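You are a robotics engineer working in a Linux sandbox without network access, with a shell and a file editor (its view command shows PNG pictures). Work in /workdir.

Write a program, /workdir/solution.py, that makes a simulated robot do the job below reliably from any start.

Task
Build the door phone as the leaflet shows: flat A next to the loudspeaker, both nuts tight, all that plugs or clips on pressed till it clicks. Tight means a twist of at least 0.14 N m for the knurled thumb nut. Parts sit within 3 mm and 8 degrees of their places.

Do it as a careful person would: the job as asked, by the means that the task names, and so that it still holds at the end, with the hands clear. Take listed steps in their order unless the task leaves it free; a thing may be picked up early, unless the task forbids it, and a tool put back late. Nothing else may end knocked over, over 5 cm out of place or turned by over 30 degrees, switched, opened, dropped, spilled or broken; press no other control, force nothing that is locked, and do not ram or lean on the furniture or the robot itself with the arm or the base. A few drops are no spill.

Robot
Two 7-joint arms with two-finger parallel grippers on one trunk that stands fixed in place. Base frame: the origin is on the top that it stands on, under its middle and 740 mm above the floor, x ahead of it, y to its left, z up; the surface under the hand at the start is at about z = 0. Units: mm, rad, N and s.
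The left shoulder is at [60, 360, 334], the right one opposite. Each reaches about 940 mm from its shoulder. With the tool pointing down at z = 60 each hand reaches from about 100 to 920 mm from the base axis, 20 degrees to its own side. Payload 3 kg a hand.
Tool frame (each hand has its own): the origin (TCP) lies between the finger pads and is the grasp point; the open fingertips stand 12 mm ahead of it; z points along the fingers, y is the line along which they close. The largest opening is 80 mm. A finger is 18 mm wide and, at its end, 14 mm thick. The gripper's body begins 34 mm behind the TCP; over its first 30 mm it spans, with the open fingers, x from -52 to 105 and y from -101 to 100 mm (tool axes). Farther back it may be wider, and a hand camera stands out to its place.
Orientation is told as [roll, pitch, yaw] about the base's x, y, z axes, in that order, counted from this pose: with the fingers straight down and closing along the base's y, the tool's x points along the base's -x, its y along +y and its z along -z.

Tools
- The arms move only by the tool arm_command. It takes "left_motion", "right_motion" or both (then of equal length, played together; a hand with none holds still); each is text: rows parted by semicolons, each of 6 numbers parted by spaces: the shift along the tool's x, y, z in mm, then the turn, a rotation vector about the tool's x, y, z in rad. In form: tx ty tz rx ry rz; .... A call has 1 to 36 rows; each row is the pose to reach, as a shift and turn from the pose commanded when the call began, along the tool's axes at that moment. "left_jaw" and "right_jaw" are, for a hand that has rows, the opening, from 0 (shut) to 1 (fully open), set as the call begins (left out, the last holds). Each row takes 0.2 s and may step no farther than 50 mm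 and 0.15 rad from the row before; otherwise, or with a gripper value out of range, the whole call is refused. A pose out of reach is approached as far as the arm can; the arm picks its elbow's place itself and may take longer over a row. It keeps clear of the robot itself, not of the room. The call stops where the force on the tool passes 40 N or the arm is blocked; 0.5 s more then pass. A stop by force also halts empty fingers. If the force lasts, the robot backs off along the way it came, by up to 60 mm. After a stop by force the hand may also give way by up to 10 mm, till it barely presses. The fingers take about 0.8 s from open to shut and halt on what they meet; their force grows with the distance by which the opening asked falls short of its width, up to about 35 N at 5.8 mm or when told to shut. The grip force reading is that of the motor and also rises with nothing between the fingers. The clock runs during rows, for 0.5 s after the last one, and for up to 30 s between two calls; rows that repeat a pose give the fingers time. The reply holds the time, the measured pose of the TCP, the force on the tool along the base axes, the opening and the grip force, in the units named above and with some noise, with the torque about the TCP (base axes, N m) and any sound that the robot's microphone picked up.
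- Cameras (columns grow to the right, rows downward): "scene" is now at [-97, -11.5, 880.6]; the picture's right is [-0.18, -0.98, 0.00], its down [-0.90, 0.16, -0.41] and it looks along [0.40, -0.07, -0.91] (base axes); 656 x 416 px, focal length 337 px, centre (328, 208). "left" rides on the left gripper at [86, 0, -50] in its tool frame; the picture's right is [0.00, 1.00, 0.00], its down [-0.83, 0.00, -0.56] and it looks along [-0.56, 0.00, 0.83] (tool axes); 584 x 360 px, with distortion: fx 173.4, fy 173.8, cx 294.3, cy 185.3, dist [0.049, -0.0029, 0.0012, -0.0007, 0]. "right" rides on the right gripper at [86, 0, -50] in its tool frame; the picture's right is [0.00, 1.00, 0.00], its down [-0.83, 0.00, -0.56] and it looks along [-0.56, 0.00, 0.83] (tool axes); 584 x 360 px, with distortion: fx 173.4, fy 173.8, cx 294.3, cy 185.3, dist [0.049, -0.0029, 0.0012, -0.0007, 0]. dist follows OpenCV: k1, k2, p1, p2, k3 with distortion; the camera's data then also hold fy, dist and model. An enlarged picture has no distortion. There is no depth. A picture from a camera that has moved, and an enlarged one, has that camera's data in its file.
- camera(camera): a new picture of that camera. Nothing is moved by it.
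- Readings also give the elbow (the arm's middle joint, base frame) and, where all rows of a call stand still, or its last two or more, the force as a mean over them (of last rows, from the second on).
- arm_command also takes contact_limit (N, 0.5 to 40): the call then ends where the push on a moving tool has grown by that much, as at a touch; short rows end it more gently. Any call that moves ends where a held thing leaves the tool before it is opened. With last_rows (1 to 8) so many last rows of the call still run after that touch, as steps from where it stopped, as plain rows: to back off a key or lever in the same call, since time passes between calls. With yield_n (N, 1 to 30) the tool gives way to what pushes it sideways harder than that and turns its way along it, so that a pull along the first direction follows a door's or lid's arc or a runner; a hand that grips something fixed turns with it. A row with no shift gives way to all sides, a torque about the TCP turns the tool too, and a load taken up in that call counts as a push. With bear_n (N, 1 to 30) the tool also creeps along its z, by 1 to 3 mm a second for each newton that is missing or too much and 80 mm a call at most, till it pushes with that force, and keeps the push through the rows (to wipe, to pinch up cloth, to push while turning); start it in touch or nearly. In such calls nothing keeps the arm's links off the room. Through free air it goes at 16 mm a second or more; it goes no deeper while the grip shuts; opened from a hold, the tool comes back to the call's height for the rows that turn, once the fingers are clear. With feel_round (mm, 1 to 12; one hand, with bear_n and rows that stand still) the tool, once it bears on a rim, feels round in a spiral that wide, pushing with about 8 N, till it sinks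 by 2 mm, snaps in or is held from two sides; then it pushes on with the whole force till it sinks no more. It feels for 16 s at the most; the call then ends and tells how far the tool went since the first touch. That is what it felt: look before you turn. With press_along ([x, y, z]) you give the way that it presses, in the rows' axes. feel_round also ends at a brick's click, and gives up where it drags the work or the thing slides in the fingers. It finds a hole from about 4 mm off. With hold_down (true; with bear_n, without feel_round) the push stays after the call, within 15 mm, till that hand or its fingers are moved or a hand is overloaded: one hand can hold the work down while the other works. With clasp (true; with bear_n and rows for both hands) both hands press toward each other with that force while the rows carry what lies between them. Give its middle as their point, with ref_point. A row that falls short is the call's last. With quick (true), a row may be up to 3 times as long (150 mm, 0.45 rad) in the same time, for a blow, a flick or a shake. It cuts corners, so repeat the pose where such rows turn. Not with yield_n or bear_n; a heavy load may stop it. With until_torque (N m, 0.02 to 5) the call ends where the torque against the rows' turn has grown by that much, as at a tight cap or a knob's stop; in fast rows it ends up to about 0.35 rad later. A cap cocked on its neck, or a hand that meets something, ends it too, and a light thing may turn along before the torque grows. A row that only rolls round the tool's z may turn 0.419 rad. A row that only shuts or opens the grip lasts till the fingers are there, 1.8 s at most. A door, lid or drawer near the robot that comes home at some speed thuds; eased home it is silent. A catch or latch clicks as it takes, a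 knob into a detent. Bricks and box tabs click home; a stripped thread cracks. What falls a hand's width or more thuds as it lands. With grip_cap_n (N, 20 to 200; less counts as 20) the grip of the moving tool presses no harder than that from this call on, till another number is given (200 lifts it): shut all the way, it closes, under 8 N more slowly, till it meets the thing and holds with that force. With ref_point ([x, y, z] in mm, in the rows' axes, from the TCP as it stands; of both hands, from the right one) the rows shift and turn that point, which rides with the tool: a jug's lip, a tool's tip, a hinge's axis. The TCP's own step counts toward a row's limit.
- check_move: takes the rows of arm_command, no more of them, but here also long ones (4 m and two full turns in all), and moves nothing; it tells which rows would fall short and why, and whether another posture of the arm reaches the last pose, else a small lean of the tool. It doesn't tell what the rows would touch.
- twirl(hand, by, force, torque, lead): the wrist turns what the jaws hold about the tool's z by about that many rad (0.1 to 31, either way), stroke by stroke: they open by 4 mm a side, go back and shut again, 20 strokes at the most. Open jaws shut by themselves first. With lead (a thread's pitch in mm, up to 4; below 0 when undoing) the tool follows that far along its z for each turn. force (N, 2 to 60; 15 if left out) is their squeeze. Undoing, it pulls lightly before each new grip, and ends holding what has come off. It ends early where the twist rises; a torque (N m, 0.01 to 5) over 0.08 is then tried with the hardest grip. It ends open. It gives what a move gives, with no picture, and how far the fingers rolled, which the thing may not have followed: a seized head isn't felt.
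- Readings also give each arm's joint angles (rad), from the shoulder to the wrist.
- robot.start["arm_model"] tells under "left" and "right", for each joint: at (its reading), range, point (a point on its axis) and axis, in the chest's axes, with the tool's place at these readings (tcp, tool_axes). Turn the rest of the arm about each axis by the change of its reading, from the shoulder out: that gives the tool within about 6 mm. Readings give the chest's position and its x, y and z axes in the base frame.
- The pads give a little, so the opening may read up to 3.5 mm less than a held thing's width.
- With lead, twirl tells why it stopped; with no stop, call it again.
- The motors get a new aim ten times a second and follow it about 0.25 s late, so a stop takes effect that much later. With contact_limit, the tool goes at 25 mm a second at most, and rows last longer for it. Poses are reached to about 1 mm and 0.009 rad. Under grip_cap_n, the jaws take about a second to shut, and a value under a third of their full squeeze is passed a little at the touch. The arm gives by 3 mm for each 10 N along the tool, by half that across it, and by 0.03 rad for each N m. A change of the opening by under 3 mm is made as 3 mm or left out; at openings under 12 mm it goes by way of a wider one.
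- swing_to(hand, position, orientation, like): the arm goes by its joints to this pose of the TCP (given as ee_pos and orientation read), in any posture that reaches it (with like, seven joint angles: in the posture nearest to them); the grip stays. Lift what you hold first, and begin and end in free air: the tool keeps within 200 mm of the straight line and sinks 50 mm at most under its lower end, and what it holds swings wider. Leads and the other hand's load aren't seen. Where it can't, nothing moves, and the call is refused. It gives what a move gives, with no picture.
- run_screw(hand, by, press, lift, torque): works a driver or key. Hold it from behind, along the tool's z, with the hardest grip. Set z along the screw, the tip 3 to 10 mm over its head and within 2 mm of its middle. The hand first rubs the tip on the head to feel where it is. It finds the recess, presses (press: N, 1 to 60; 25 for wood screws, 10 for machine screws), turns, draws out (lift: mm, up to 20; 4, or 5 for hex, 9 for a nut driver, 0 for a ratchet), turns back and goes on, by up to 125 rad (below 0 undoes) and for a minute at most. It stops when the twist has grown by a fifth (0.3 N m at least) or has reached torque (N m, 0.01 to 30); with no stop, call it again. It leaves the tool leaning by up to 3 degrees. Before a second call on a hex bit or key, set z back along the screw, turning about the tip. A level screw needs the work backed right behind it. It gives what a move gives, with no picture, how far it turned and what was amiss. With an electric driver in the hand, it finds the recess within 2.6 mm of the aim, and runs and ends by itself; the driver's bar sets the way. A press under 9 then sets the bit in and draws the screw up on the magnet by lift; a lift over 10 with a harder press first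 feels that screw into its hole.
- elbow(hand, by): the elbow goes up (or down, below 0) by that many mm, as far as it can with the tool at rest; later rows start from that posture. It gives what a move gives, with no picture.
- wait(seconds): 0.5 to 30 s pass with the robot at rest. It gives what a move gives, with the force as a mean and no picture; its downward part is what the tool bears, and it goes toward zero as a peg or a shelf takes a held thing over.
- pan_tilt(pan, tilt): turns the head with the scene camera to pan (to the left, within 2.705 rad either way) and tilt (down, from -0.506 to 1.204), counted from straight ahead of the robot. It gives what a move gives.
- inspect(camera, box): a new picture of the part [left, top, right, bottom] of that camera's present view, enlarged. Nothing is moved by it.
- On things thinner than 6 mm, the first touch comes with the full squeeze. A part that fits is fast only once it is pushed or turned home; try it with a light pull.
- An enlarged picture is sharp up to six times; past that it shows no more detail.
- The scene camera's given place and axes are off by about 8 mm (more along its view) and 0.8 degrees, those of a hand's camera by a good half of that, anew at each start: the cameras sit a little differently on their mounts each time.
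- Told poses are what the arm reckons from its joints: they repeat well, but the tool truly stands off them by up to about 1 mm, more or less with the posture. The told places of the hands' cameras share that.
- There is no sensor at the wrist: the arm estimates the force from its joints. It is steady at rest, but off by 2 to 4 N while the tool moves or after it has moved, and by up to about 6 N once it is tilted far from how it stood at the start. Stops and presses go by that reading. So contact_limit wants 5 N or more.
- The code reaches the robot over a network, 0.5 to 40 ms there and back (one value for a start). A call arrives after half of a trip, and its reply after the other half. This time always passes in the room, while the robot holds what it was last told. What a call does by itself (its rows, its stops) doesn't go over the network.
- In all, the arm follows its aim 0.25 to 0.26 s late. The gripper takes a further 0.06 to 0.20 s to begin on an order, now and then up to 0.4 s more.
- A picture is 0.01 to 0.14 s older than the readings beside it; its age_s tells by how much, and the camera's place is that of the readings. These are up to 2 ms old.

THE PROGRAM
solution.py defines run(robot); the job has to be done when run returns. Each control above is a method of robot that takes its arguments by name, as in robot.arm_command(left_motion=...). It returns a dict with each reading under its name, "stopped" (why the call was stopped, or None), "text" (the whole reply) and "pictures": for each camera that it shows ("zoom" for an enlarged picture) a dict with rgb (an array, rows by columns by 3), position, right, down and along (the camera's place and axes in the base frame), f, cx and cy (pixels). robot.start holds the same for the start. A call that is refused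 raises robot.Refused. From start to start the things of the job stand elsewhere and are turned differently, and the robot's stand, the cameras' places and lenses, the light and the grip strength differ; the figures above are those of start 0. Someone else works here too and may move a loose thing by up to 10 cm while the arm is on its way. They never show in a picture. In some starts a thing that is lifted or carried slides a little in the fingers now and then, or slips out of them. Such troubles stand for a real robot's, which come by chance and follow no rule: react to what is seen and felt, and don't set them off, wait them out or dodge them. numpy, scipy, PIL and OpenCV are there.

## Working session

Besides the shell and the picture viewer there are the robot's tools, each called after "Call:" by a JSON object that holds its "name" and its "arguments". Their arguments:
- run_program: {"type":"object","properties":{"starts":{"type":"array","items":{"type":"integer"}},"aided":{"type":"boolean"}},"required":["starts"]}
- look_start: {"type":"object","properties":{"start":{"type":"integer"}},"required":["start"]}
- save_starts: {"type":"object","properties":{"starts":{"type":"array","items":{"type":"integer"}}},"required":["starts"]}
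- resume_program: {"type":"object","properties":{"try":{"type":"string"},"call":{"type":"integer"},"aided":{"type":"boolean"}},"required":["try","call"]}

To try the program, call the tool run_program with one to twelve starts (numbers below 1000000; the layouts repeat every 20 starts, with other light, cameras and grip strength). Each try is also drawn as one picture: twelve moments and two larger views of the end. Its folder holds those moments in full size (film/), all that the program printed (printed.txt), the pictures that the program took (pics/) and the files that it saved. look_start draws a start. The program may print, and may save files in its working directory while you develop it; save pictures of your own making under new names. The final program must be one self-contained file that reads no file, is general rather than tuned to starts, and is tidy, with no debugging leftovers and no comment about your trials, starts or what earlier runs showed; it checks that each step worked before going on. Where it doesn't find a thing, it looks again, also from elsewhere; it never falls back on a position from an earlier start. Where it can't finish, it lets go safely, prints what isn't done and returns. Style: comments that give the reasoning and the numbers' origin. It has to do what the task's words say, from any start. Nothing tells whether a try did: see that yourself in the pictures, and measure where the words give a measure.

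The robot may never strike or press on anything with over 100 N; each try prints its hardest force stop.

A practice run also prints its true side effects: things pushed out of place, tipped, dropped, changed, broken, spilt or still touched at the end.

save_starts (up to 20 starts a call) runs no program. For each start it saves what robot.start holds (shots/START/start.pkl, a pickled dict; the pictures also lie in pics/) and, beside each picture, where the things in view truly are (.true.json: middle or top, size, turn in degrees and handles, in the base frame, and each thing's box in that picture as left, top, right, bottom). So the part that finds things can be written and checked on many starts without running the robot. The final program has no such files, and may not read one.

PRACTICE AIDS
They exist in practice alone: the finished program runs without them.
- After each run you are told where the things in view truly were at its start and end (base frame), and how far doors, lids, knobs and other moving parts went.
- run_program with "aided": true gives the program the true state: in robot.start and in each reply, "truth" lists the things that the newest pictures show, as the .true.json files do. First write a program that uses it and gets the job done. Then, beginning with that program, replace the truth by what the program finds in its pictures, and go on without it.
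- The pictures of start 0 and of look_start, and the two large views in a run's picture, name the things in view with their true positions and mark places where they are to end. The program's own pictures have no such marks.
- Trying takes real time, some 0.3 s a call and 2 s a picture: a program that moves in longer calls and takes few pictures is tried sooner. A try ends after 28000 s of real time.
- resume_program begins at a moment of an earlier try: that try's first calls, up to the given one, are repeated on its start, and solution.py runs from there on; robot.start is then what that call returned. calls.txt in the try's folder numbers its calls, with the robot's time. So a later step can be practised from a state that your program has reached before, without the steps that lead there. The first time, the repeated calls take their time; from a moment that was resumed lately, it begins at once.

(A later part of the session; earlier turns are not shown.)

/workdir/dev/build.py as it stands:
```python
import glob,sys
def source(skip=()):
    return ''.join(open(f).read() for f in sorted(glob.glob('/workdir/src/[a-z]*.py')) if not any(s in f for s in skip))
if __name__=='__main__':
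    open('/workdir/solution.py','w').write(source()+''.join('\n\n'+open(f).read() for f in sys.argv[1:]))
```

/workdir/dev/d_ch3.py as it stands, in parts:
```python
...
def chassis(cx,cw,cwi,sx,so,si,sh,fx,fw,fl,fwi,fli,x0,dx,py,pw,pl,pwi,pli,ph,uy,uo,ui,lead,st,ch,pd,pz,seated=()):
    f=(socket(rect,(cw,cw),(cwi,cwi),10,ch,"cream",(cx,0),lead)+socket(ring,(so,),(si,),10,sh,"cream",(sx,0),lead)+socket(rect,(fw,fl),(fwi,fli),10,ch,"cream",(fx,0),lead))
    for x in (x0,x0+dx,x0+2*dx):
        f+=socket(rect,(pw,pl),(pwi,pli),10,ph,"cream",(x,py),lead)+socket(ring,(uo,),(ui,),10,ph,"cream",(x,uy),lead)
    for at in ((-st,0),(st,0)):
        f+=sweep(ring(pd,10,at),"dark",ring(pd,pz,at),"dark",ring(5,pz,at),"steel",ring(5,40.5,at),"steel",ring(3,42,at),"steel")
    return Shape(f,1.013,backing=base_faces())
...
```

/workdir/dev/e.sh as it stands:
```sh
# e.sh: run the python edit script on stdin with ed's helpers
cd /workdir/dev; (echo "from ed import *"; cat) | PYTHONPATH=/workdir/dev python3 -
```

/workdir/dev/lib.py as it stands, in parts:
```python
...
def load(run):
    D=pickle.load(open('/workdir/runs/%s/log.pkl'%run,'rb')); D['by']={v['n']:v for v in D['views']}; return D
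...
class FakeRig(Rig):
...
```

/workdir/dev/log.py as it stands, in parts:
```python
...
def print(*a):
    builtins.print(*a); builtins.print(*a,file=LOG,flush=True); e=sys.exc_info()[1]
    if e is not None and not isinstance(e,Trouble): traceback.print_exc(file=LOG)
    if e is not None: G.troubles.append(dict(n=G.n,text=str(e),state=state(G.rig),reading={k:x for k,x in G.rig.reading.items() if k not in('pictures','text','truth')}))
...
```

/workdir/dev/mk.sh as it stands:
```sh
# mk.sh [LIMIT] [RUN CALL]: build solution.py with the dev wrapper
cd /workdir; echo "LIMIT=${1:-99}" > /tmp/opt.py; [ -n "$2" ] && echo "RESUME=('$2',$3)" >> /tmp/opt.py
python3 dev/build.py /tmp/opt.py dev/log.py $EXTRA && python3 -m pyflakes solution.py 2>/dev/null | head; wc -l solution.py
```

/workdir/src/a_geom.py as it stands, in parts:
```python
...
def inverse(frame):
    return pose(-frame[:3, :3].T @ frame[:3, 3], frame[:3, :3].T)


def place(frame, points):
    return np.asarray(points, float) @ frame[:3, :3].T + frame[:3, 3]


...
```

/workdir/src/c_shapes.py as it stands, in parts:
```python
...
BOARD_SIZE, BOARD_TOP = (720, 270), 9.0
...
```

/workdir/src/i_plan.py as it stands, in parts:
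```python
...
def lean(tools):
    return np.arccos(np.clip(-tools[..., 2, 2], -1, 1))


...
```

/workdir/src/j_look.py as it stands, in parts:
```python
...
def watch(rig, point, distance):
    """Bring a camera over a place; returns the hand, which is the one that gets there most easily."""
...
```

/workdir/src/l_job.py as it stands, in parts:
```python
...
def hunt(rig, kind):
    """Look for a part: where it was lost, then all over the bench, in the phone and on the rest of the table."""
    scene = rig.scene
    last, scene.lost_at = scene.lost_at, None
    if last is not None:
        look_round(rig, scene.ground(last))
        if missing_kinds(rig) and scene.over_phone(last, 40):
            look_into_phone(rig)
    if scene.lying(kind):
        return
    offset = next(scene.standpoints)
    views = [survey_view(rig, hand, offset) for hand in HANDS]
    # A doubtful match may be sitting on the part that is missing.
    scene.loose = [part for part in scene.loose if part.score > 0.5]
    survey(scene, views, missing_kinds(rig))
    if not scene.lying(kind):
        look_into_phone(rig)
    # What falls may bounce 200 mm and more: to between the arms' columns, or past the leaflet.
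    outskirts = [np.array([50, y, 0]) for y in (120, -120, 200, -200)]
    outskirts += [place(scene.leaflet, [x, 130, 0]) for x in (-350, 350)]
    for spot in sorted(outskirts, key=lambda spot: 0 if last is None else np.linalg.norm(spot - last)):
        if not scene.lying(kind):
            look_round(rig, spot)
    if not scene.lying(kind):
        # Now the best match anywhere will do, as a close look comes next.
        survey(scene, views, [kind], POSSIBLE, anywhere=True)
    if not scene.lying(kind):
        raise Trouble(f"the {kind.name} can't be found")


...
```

```bash
cd /workdir && cat src/h_find.py | sed -n 95,224p; grep -n "def survey_view" -A22 src/g_setup.py; grep -n "def press" -A26 src/f_rig.py
```

```text
def rests_of(kind):
    """The part's ways of lying, each as (its rank, the direction that is up in it)."""
    rests = list(enumerate(kind.rests))
    return rests + [(number, -rest) for number, rest in rests if kind.symmetry == 2 and not rest[2]]


def nearest_rest(kind, frame):
    rests = rests_of(kind)
    if kind.symmetry == 0:
        rests = [(number, rest if rest[2] else unit(frame[2, :3] * [1, 1, 0])) for number, rest in rests]
    return max(rests, key=lambda rest: rest[1] @ frame[2, :3])


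def settled(scene, kind, frame, view, screens=()):
    """The part fitted freely, or, if that does about as well, as lying flat on the board or the table."""
    free = judged(scene, kind, frame, view, leeway(frame, np.eye(3), [4, 4, 3], [0.15] * 3), screens)
    number, up = nearest_rest(kind, free.frame)
    tilt, options = angle_between(up, free.frame[2, :3]), [free]
    # A free fit always gains a little by chance, and most parts lie in their usual way.
    free.score -= 0.04 if tilt > 0.13 else 0.08
    if tilt < 0.35 and not scene.over_phone(free.middle):
        flat = turned_about(free.frame, free.middle, turn_vector(shortest_turn(free.frame[:3, :3] @ up, EZ)))
        for level in (0, BOARD_TOP):
            start = lowered(kind, flat, view, level)
            # On the board its middle has to be over it; on the table no part of it may be in the board.
            if (scene.level(place(start, kind.shape.middle), 3) if level
                    else not scene.level(place(start, kind.shape.corners), -5).any()):
                slack = leeway(start, np.eye(3), [3, 3, 0.4], [0.001, 0.001, 0.1])
                options.append(judged(scene, kind, start, view, slack, screens))
    part = max(options, key=lambda option: option.score)
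    part.score -= 0.04 * (number > 0) + 0.1 * edgewise(kind, part.frame)
    return part


def showing(views, point, margin):
    """The views that show the point with so many mm to spare, the nearest first."""
    return sorted((view for view in views if view.inside(view.project(point), margin * view.scale(point))),
                  key=lambda view: np.linalg.norm(view.eye - point))


def paint_area(view, paint, point, radius):
    """Square millimetres of that paint near the point that nothing known explains."""
    maps, shrink = view.cues(point, 0.65)
    scale = view.scale(point) * shrink
    (left, top), reach = (view.project(point) * shrink).astype(int) + MARGIN, int(radius * scale)
    patch = maps[PAINT_MAP[paint], max(top - reach, 0):top + reach, max(left - reach, 0):left + reach]
    return cv2.erode(np.uint8(patch > 150), np.ones((3, 3))).sum() / scale ** 2


def distrust(mistaken, kind, frame):
    """What to take off the score of a match, if a hand has come there in vain before."""
    middle = place(frame, kind.shape.middle)
    return 0.1 * sum(part.kind is kind and np.linalg.norm(part.middle - middle) < 15 for part in mistaken)


def sightings_of(scene, kind, views, spots, pitch, leaning, mistaken):
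    """The likeliest places of that kind of part round these spots, each fitted."""
    radius, guesses = kind.shape.radius, []
    rough = leaning and kind is COVER
    step = 9 if rough else 2.5 if leaning or radius > 40 else 1.5
    # The rough search can hardly tell which side of the cover is up, so more of its guesses are followed up.
    effort = 3 if rough else 1
    for spot in spots:
        middle = spot + 12 * EZ
        for view in showing(views, middle, -pitch / 2)[:1]:
            if paint_area(view, kind.paint, middle, pitch / 2 + (0 if leaning else 0.6 * radius)) > 8:
                frames = attitudes(kind, leaning) + pose(spot) - np.eye(4)
                placings = best_placings(kind.shape, view, frames, grid_shifts(pitch / 2 + 1, step), 6 * effort,
                                         step / 2.3, 0.2 * edgewise(kind, frames))
                guesses += [(score - distrust(mistaken, kind, frame), frame, view) for score, frame in placings]
    parts, tried = [], []
    for score, frame, view in sorted(guesses, key=lambda guess: -guess[0]):
        middle = place(frame, kind.shape.middle)
        rivals = [up for other, up in tried if np.linalg.norm(middle - other) < 12]
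        # Each place gets a few fits, in attitudes that differ.
        if (score > 0.28 and len(rivals) < 4 * effort and all(up @ frame[:3, 2] < 0.97 for up in rivals)
                and len(tried) < 4 * effort * (len(kind.seats) + 1)):
            tried.append((middle, frame[:3, 2]))
            frame = narrowed_down(view, frame) if rough else frame
            parts.append(settled(scene, kind, sharpened(kind.shape, view, frame) if leaning else frame, view))
            parts[-1].score -= distrust(mistaken, kind, parts[-1].frame)
    return parts


def overlap(one, other):
    """Do two parts claim the same space?"""
    def inside(part, host):
        points = as_balls(place(part.frame, part.kind.shape.points[::5]))
        return (Blocks(placed_blocks(host.frame, host.kind.blocks)).gaps(points) < 1).mean()
    return max(inside(one, other), inside(other, one)) > 0.15


def search(scene, views, wanted, centre, reach, known, mistaken=(), least=LIKELY, anywhere=False):
    """Look for parts of the wanted kinds, within reach (x, y) of a place, apart from the known ones.

    With anywhere, the phone and the nests are searched too.
    """
    pitch = 36
    spots = centre + grid_shifts(max(reach), pitch)
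    # The robot's own feet are left out: their bolts could pass for parts.
    spots = [scene.ground(spot) for spot in spots
             if (np.abs(spot - centre)[:2] <= reach).all() and ball_gap(as_balls([spot]), TRUNK) > 5]
    seated = [Part(kind, scene.seat_frame(seat)) for kind, seat in scene.seated if not (anywhere and kind is COVER)]
    found = []
    # The most telling parts come first, so that what they cover can't mislead the search for the rest.
    for kind in (*PLATES, FOB, SPEAKER, CAMERA, COVER, BEZEL, NUT, HOOD, PUSH):
        count, sightings, twins = wanted.count(kind), [], [part for part in seated if part.kind is kind]
        # A poor match of a part lying flat may be a good one of that part leaning.
        for leaning, enough in ((False, CERTAIN), (True, least)):
            if not count:
                break
            # Nests, sockets and print could pass for the colourless parts; the vivid ones may stand in nests.
            plain = kind.paint in ("dark", "steel", "chrome") and not anywhere
            things = ([(FIXTURE, scene.chassis), (CAPTION, scene.chassis)] * plain
                      + [(part.kind.shape, part.frame) for part in [*seated, *known, *found]])
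            for view in views:
                # A cover that leans lies on top of such things.
                view.explain([(LEAFLET, scene.leaflet)] + view.screens + things * (not leaning or kind is not COVER))
            sightings += sightings_of(scene, kind, views, spots, pitch, leaning, mistaken)
            for part in sorted(sightings, key=lambda part: -part.score):
                # The cover is hollow, and may have come down over other parts.
                rivals = [] if kind is COVER else [*twins, *known, *found]
                if count and part.score > enough and not any(overlap(part, rival) for rival in rivals):
                    found.append(part)
                    count -= 1
    for view in views:
        view.forget_cues()
    return found
124:def survey_view(rig, hand, offset):
125-    """One picture from above of this hand's half of the board, the table round it and the whole chassis."""
126-    middle = place(rig.scene.chassis, [-190 * HANDS[hand], 40, -BOARD_TOP]) + [*offset, 0]
127-    axes = turn(EY * 0.35) @ DOWN
128-    rig.travel(hand, pose(middle + [0, 45 * HANDS[hand], 400] - axes @ rig.camera_mount(hand)[:3, 3], axes))
129-    tiles = [rig.view(hand, middle + [dx, dy, 0], 122) for dx in (-115, 105) for dy in (-235, 0, 235)]
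130-    view = mosaic(tiles, middle, (235, 390))
131-    rig.gains[hand] = rig.gains[hand] * balance(view, rig.scene.chassis)
132-    return view
133-
134-
135-def measure_leaflet(rig, hand):
136-    """Parts may lie close to the leaflet, so its place is taken again, from where this hand made its survey."""
137-    view = rig.view(hand, place(rig.scene.leaflet, [0, 70, 130]), 260)
138-    fit = track(LEAFLET, rig.scene.leaflet, view, 30)
139-    if fit.found > 0.5:
140-        rig.scene.leaflet = fit.frame
128:    def press(self, hand, free, force, home):
129-        """Push down in steps till that force is reached or something clicks; free is the force read before the touch."""
130-        clicks = self.clicks
131-        for _ in range(8):
132-            missing = force - (self.force(hand) - free)[2]
133-            # Once the hand is well below where it should end, the part is sliding between the pads.
134-            if missing < 2 or self.clicks > clicks or self.tool(hand)[2, 3] < home[2, 3] - 2:
135-                return
136-            if self.creep(hand, -EZ * min(missing / (STIFFNESS + 0.5), 2.5))["stopped"]:
137-                return
138-
139-    def ease_off(self, hand, free, direction, clearance=0.0):
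140-        """Take back a push: after a touch the arm's aim lies deeper than the hand, by as much as the arm gives."""
141-        push = -(self.force(hand) - free) @ direction
142-        if push > 3 or clearance:
143-            self.creep(hand, -direction * (max(push, 0) / STIFFNESS + clearance))
144-
145-    def posture(self, hand, tool, room, near=None, other=None):
146-        """(cost, joints) for a pose, with the other arm parked unless its joints are given."""
147-        other_arm = parked_balls(OTHER[hand]) if other is None else obstacle(OTHER[hand], other)
148-        return best_posture(hand, tool, room, other_arm, near)
149-
150-    def load_balls(self, hand):
151-        """The fingers and what they hold, in the tool's frame."""
152-        balls = FINGER_BEADS
153-        if self.held and self.held.hand == hand:
154-            balls = np.vstack([balls, as_balls(place(inverse(self.held.hold), self.held.kind.shape.points[::20]))])
```

```bash
cd /workdir && bash dev/e.sh <<'EOF'
sub('src/l_job.py',
('''    # What falls may bounce 200 mm and more: to between the arms' columns, or past the leaflet.
    outskirts = [np.array([50, y, 0]) for y in (120, -120, 200, -200)]
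    outskirts += [place(scene.leaflet, [x, 130, 0]) for x in (-350, 350)]
''','''    # What falls may bounce 200 mm and more: to either side of the arms' columns, or past the leaflet.
    outskirts = [np.array([50, side * y, 0]) for y in (120, 200, 560) for side in (-1, 1)]
    outskirts += [place(scene.chassis, [side * x, 310, -BOARD_TOP]) for x in (300, 500) for side in (-1, 1)]
'''))
EOF
grep -n "LEAFLET_SIZE\|LEAFLET_SHEET\|^TRUNK" src/*.py | head; cd dev; cat > t63.py <<'EOF'
from lib import *
for run,n in (('049_start140',495),('049_start141',457),('049_start142',418)):
    D=load(run); n=min(D['by'],key=lambda k:abs(k-n)); v=D['by'][n]; rig=FakeRig(v['state'],v['reading']); sc=rig.scene; rig.told_mounts=D['told']
    print(run,sc.chassis[:3,3],place(inverse(sc.chassis),sc.leaflet[:3,3]))
    rig.travel=lambda h,t:print('   ',h,t[:3,3].round(),'lean %d'%np.degrees(lean(t)),end='')
    for spot in [np.array([50, side * y, 0]) for y in (120, 200, 560) for side in (-1, 1)]+[place(sc.chassis, [side * x, 310, -BOARD_TOP]) for x in (300, 500) for side in (-1, 1)]:
        print(spot.round(),end=''); t=time.time()
        try: watch(rig,spot,300)
        except Trouble as e: print(e,end='')
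        print(' %.1fs'%(time.time()-t))
EOF
OPENBLAS_NUM_THREADS=1 python3 t63.py; cat /tmp/res.py
```

```text
src/c_shapes.py:119:LEAFLET_SIZE, LEAFLET_SHEET = (420, 300), pose(axes=turn(EX * np.pi / 3))
src/c_shapes.py:124:    faces = [(rect(*LEAFLET_SIZE, 0, (0, 155)), "white"), (rect(182, 42, DECAL, (100, 50)), "grey"),
src/c_shapes.py:127:    return [(place(LEAFLET_SHEET, corners), colour) for corners, colour in faces]
src/d_parts.py:103:LEAFLET_BLOCKS = placed_blocks(LEAFLET_SHEET, [block(LEAFLET_SIZE, -150, 0, (0, 155))])
src/e_arm.py:148:TRUNK = np.vstack([beads([0, 0, 0], [0, 0, 700], 15, 45)]
049_start140 [290.67 -70.12   8.99] [ -0.47 192.59  -8.21]
[  50 -120    0]    right [123. -41. 187.] lean 50 0.1s
[ 50 120   0]    right [135. 121. 199.] lean 45 0.0s
[  50 -200    0]    right [ 123. -121.  187.] lean 50 0.0s
[ 50 200   0]    right [219. 201. 168.] lean 45 0.1s
[  50 -560    0]    right [ 124. -636.  188.] lean 50 0.0s
[ 50 560   0]    right [206. 468. 155.] lean 50 0.1s
[601. 230.   0.]    left [597. 229. 242.] lean 0 0.0s
[ 600. -370.    0.]    right [ 598. -369.  238.] lean 0 0.0s
[601. 430.   0.]    left [542. 370. 203.] lean 0 0.0s
[ 600. -570.    0.]    right [ 597. -569.  238.] lean 0 0.0s
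049_start141 [339.97  81.13   8.73] [  0.85 192.21  -8.26]
[  50 -120    0]    left [ 127. -121.  192.] lean 45 0.0s
[ 50 120   0]    right [132. 118. 190.] lean 45 0.1s
[  50 -200    0]    left [ 211. -201.  161.] lean 45 0.1s
[ 50 200   0]    left [198. 110. 148.] lean 50 0.1s
[  50 -560    0]    right [ 132. -652.  195.] lean 31 0.1s
[ 50 560   0]    left [211. 559. 161.] lean 45 0.1s
[650. 382.   1.]    left [646. 383. 228.] lean 0 0.0s
[ 650. -218.   -1.]    left [ 566. -220.  187.] lean 0 0.0s
[649. 582.   1.]    left [591. 521. 190.] lean 0 0.0s
[ 651. -418.   -2.]    right [ 653. -420.  228.] lean 0 0.0s
049_start142 [ 289.92 -120.47    8.86] [  0.66 192.92  -8.41]
[  50 -120    0]    left [ 134. -120.  196.] lean 45 0.0s
[ 50 120   0]    left [123.  44. 185.] lean 50 0.0s
[  50 -200    0]    left [ 218. -200.  165.] lean 45 0.1s
[ 50 200   0]    left [123. 124. 185.] lean 50 0.0s
[  50 -560    0]    right [ 118. -636.  180.] lean 50 0.0s
[ 50 560   0]neither camera gets a view of [ 50 560   0] 0.0s
[598. 181.   0.]    left [598. 183. 236.] lean 0 0.0s
[ 602. -419.    0.]    right [ 602. -421.  229.] lean 0 0.0s
[597. 381.   0.]    left [539. 323. 197.] lean 0 0.0s
[ 603. -619.    0.]    right [ 602. -621.  229.] lean 0 0.0s
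RESUME=[('045_start127',630,864.7),('045_start133',453,632.5),('045_start134',552,787.4),('046_start137',750,1347.1)]
LIMIT=99
SEED=1; DROPS=5
```

```bash
cd /workdir && bash dev/e.sh <<'EOF'
sub('src/l_job.py',
('''    # What falls may bounce 200 mm and more: to either side of the arms' columns, or past the leaflet.
    outskirts = [np.array([50, side * y, 0]) for y in (120, 200, 560) for side in (-1, 1)]
    outskirts += [place(scene.chassis, [side * x, 310, -BOARD_TOP]) for x in (300, 500) for side in (-1, 1)]
''','''    # What falls may bounce 200 mm and more: to between the arms' columns, past the leaflet or into a corner.
    outskirts = [np.array([50, y, 0]) for y in (120, -120, 200, -200)]
    outskirts += [place(scene.chassis, [side * x, y, -BOARD_TOP])
                  for x, y in ((300, 310), (500, 310), (500, -270)) for side in (-1, 1)]
'''))
EOF
python3 - <<'EOF'
import pickle
for r in ('049_start140',):
    D=pickle.load(open('/workdir/runs/%s/log.pkl'%r,'rb')); print([k for k in D['states'] if 440<k<530])
EOF
sed -n 470,482p runs/049_start140/calls.txt | cut -c1-150; sed -n 510,516p runs/049_start140/calls.txt | cut -c1-150;  bash dev/snap.sh corners
```

```text
[444, 473, 477, 513]
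470 694.0 s arm_command
471 696.8 s swing_to
472 698.2 s swing_to
473 698.2 s inspect
474 701.1 s swing_to
475 702.8 s swing_to
476 702.8 s inspect
477 702.8 s inspect
478 702.8 s inspect
479 702.9 s inspect
480 702.9 s inspect
481 702.9 s inspect
482 705.2 s swing_to
510 729.9 s inspect
511 729.9 s inspect
512 729.9 s inspect
513 730.0 s inspect
514 730.0 s inspect
515 733.1 s swing_to
516 734.6 s swing_to
/workdir/snaps/03_1027_corners
```

```bash
cd /workdir && sed -n 462,473p runs/049_start140/calls.txt | cut -c1-150; python3 - <<'EOF'
import pickle
D=pickle.load(open('/workdir/runs/049_start140/log.pkl','rb'))
for m in D['moves']:
    if 470<m[0]<481: print(m[0],m[1],m[3]['time_s'] if isinstance(m[3],dict) else m[3][:30])
EOF
bash dev/mk.sh 99 049_start140 477
```

```text
462 682.5 s arm_command
463 685.8 s arm_command
464 687.1 s arm_command
465 688.0 s arm_command
466 688.9 s arm_command
467 688.9 s inspect
468 690.2 s arm_command
469 692.1 s arm_command
470 694.0 s arm_command
471 696.8 s swing_to
472 698.2 s swing_to
473 698.2 s inspect
471 arm_command 688.0
472 arm_command 688.9
474 arm_command 690.2
475 arm_command 692.1
476 arm_command 694.0
477 swing_to 696.8
478 swing_to 698.2
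480 swing_to 701.1
3037 solution.py
```

Call:
{"name": "resume_program", "arguments": {"try": "049_start140", "call": 471, "aided": true}}

```text
start 140: the program ran to its end; ended at 1798 s after 640 calls; force stops 0; side effects: none; picture: runs/050_start140/film.png
truly, at the start (base frame, mm): round loudspeaker middle [256.0, 124.0, 17.0], turned 19.0 degrees; red name plate middle [303.0, -411.0, 22.0], turned -109.0 degrees; teal name plate middle [369.0, -93.0, 22.0], turned -175.0 degrees; door phone cover middle [425.0, -70.0, 24.0], turned -90.0 degrees; camera module middle [164.0, 95.0, 15.0], turned 136.0 degrees; fob reader middle [159.0, 175.0, 10.0], turned 102.0 degrees; steel bell push middle [352.0, -262.0, 16.0], turned 127.0 degrees; steel bell push middle [391.0, -353.0, 16.0], turned -91.0 degrees; knurled thumb nut middle [366.0, -192.0, 17.0], turned 179.0 degrees; knurled thumb nut middle [380.0, -313.0, 17.0], turned -34.0 degrees; lens bezel middle [304.0, -495.0, 6.0], turned 120.0 degrees; rain hood middle [383.0, 243.0, 35.0], turned -55.0 degrees; door phone leaflet middle [583.0, -70.0, 133.0], turned -90.0 degrees; green job board middle [340.0, -70.0, 9.0], turned -90.0 degrees; door phone chassis middle [290.0, -70.0, 30.0], turned -90.0 degrees
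truly, at the end (base frame, mm): red name plate middle [298.0, -61.0, 33.0], turned -90.0 degrees; yellow name plate middle [298.0, -93.0, 33.0], turned -90.0 degrees; teal name plate middle [298.0, -125.0, 33.0], turned -90.0 degrees; door phone cover middle [290.0, -69.0, 28.0], turned -90.0 degrees; steel bell push middle [274.0, -125.0, 33.0], turned -17.0 degrees; steel bell push middle [274.0, -61.0, 33.0], turned -106.0 degrees; steel bell push middle [274.0, -93.0, 33.0], turned 119.0 degrees; knurled thumb nut middle [289.0, -191.0, 50.0], turned 95.0 degrees; knurled thumb nut middle [289.0, 53.0, 50.0], turned 21.0 degrees; lens bezel middle [290.0, 21.0, 49.0], turned -180.0 degrees; rain hood middle [289.0, 40.0, 39.0], turned -90.0 degrees
truly, parts that move: invoice printer paper drawer slides from 0 (shut) to 250 (open) mm: 0 at the start, 0 to 0 on the way, 0 at the end; billing desk first left drawer slides from 0 (shut) to 370 (open) mm: 0 at the start, 0 to 0 on the way, 0 at the end
cover: the bell push has come out of its seat
bell push: the bell push isn't where it seemed to be
cover: the bell push has come out of its seat
bell push: the bell push isn't where it seemed to be
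bell push: the bell push isn't where it seemed to be
bell push: the bell push can't be shoved either
The door phone is built.
```

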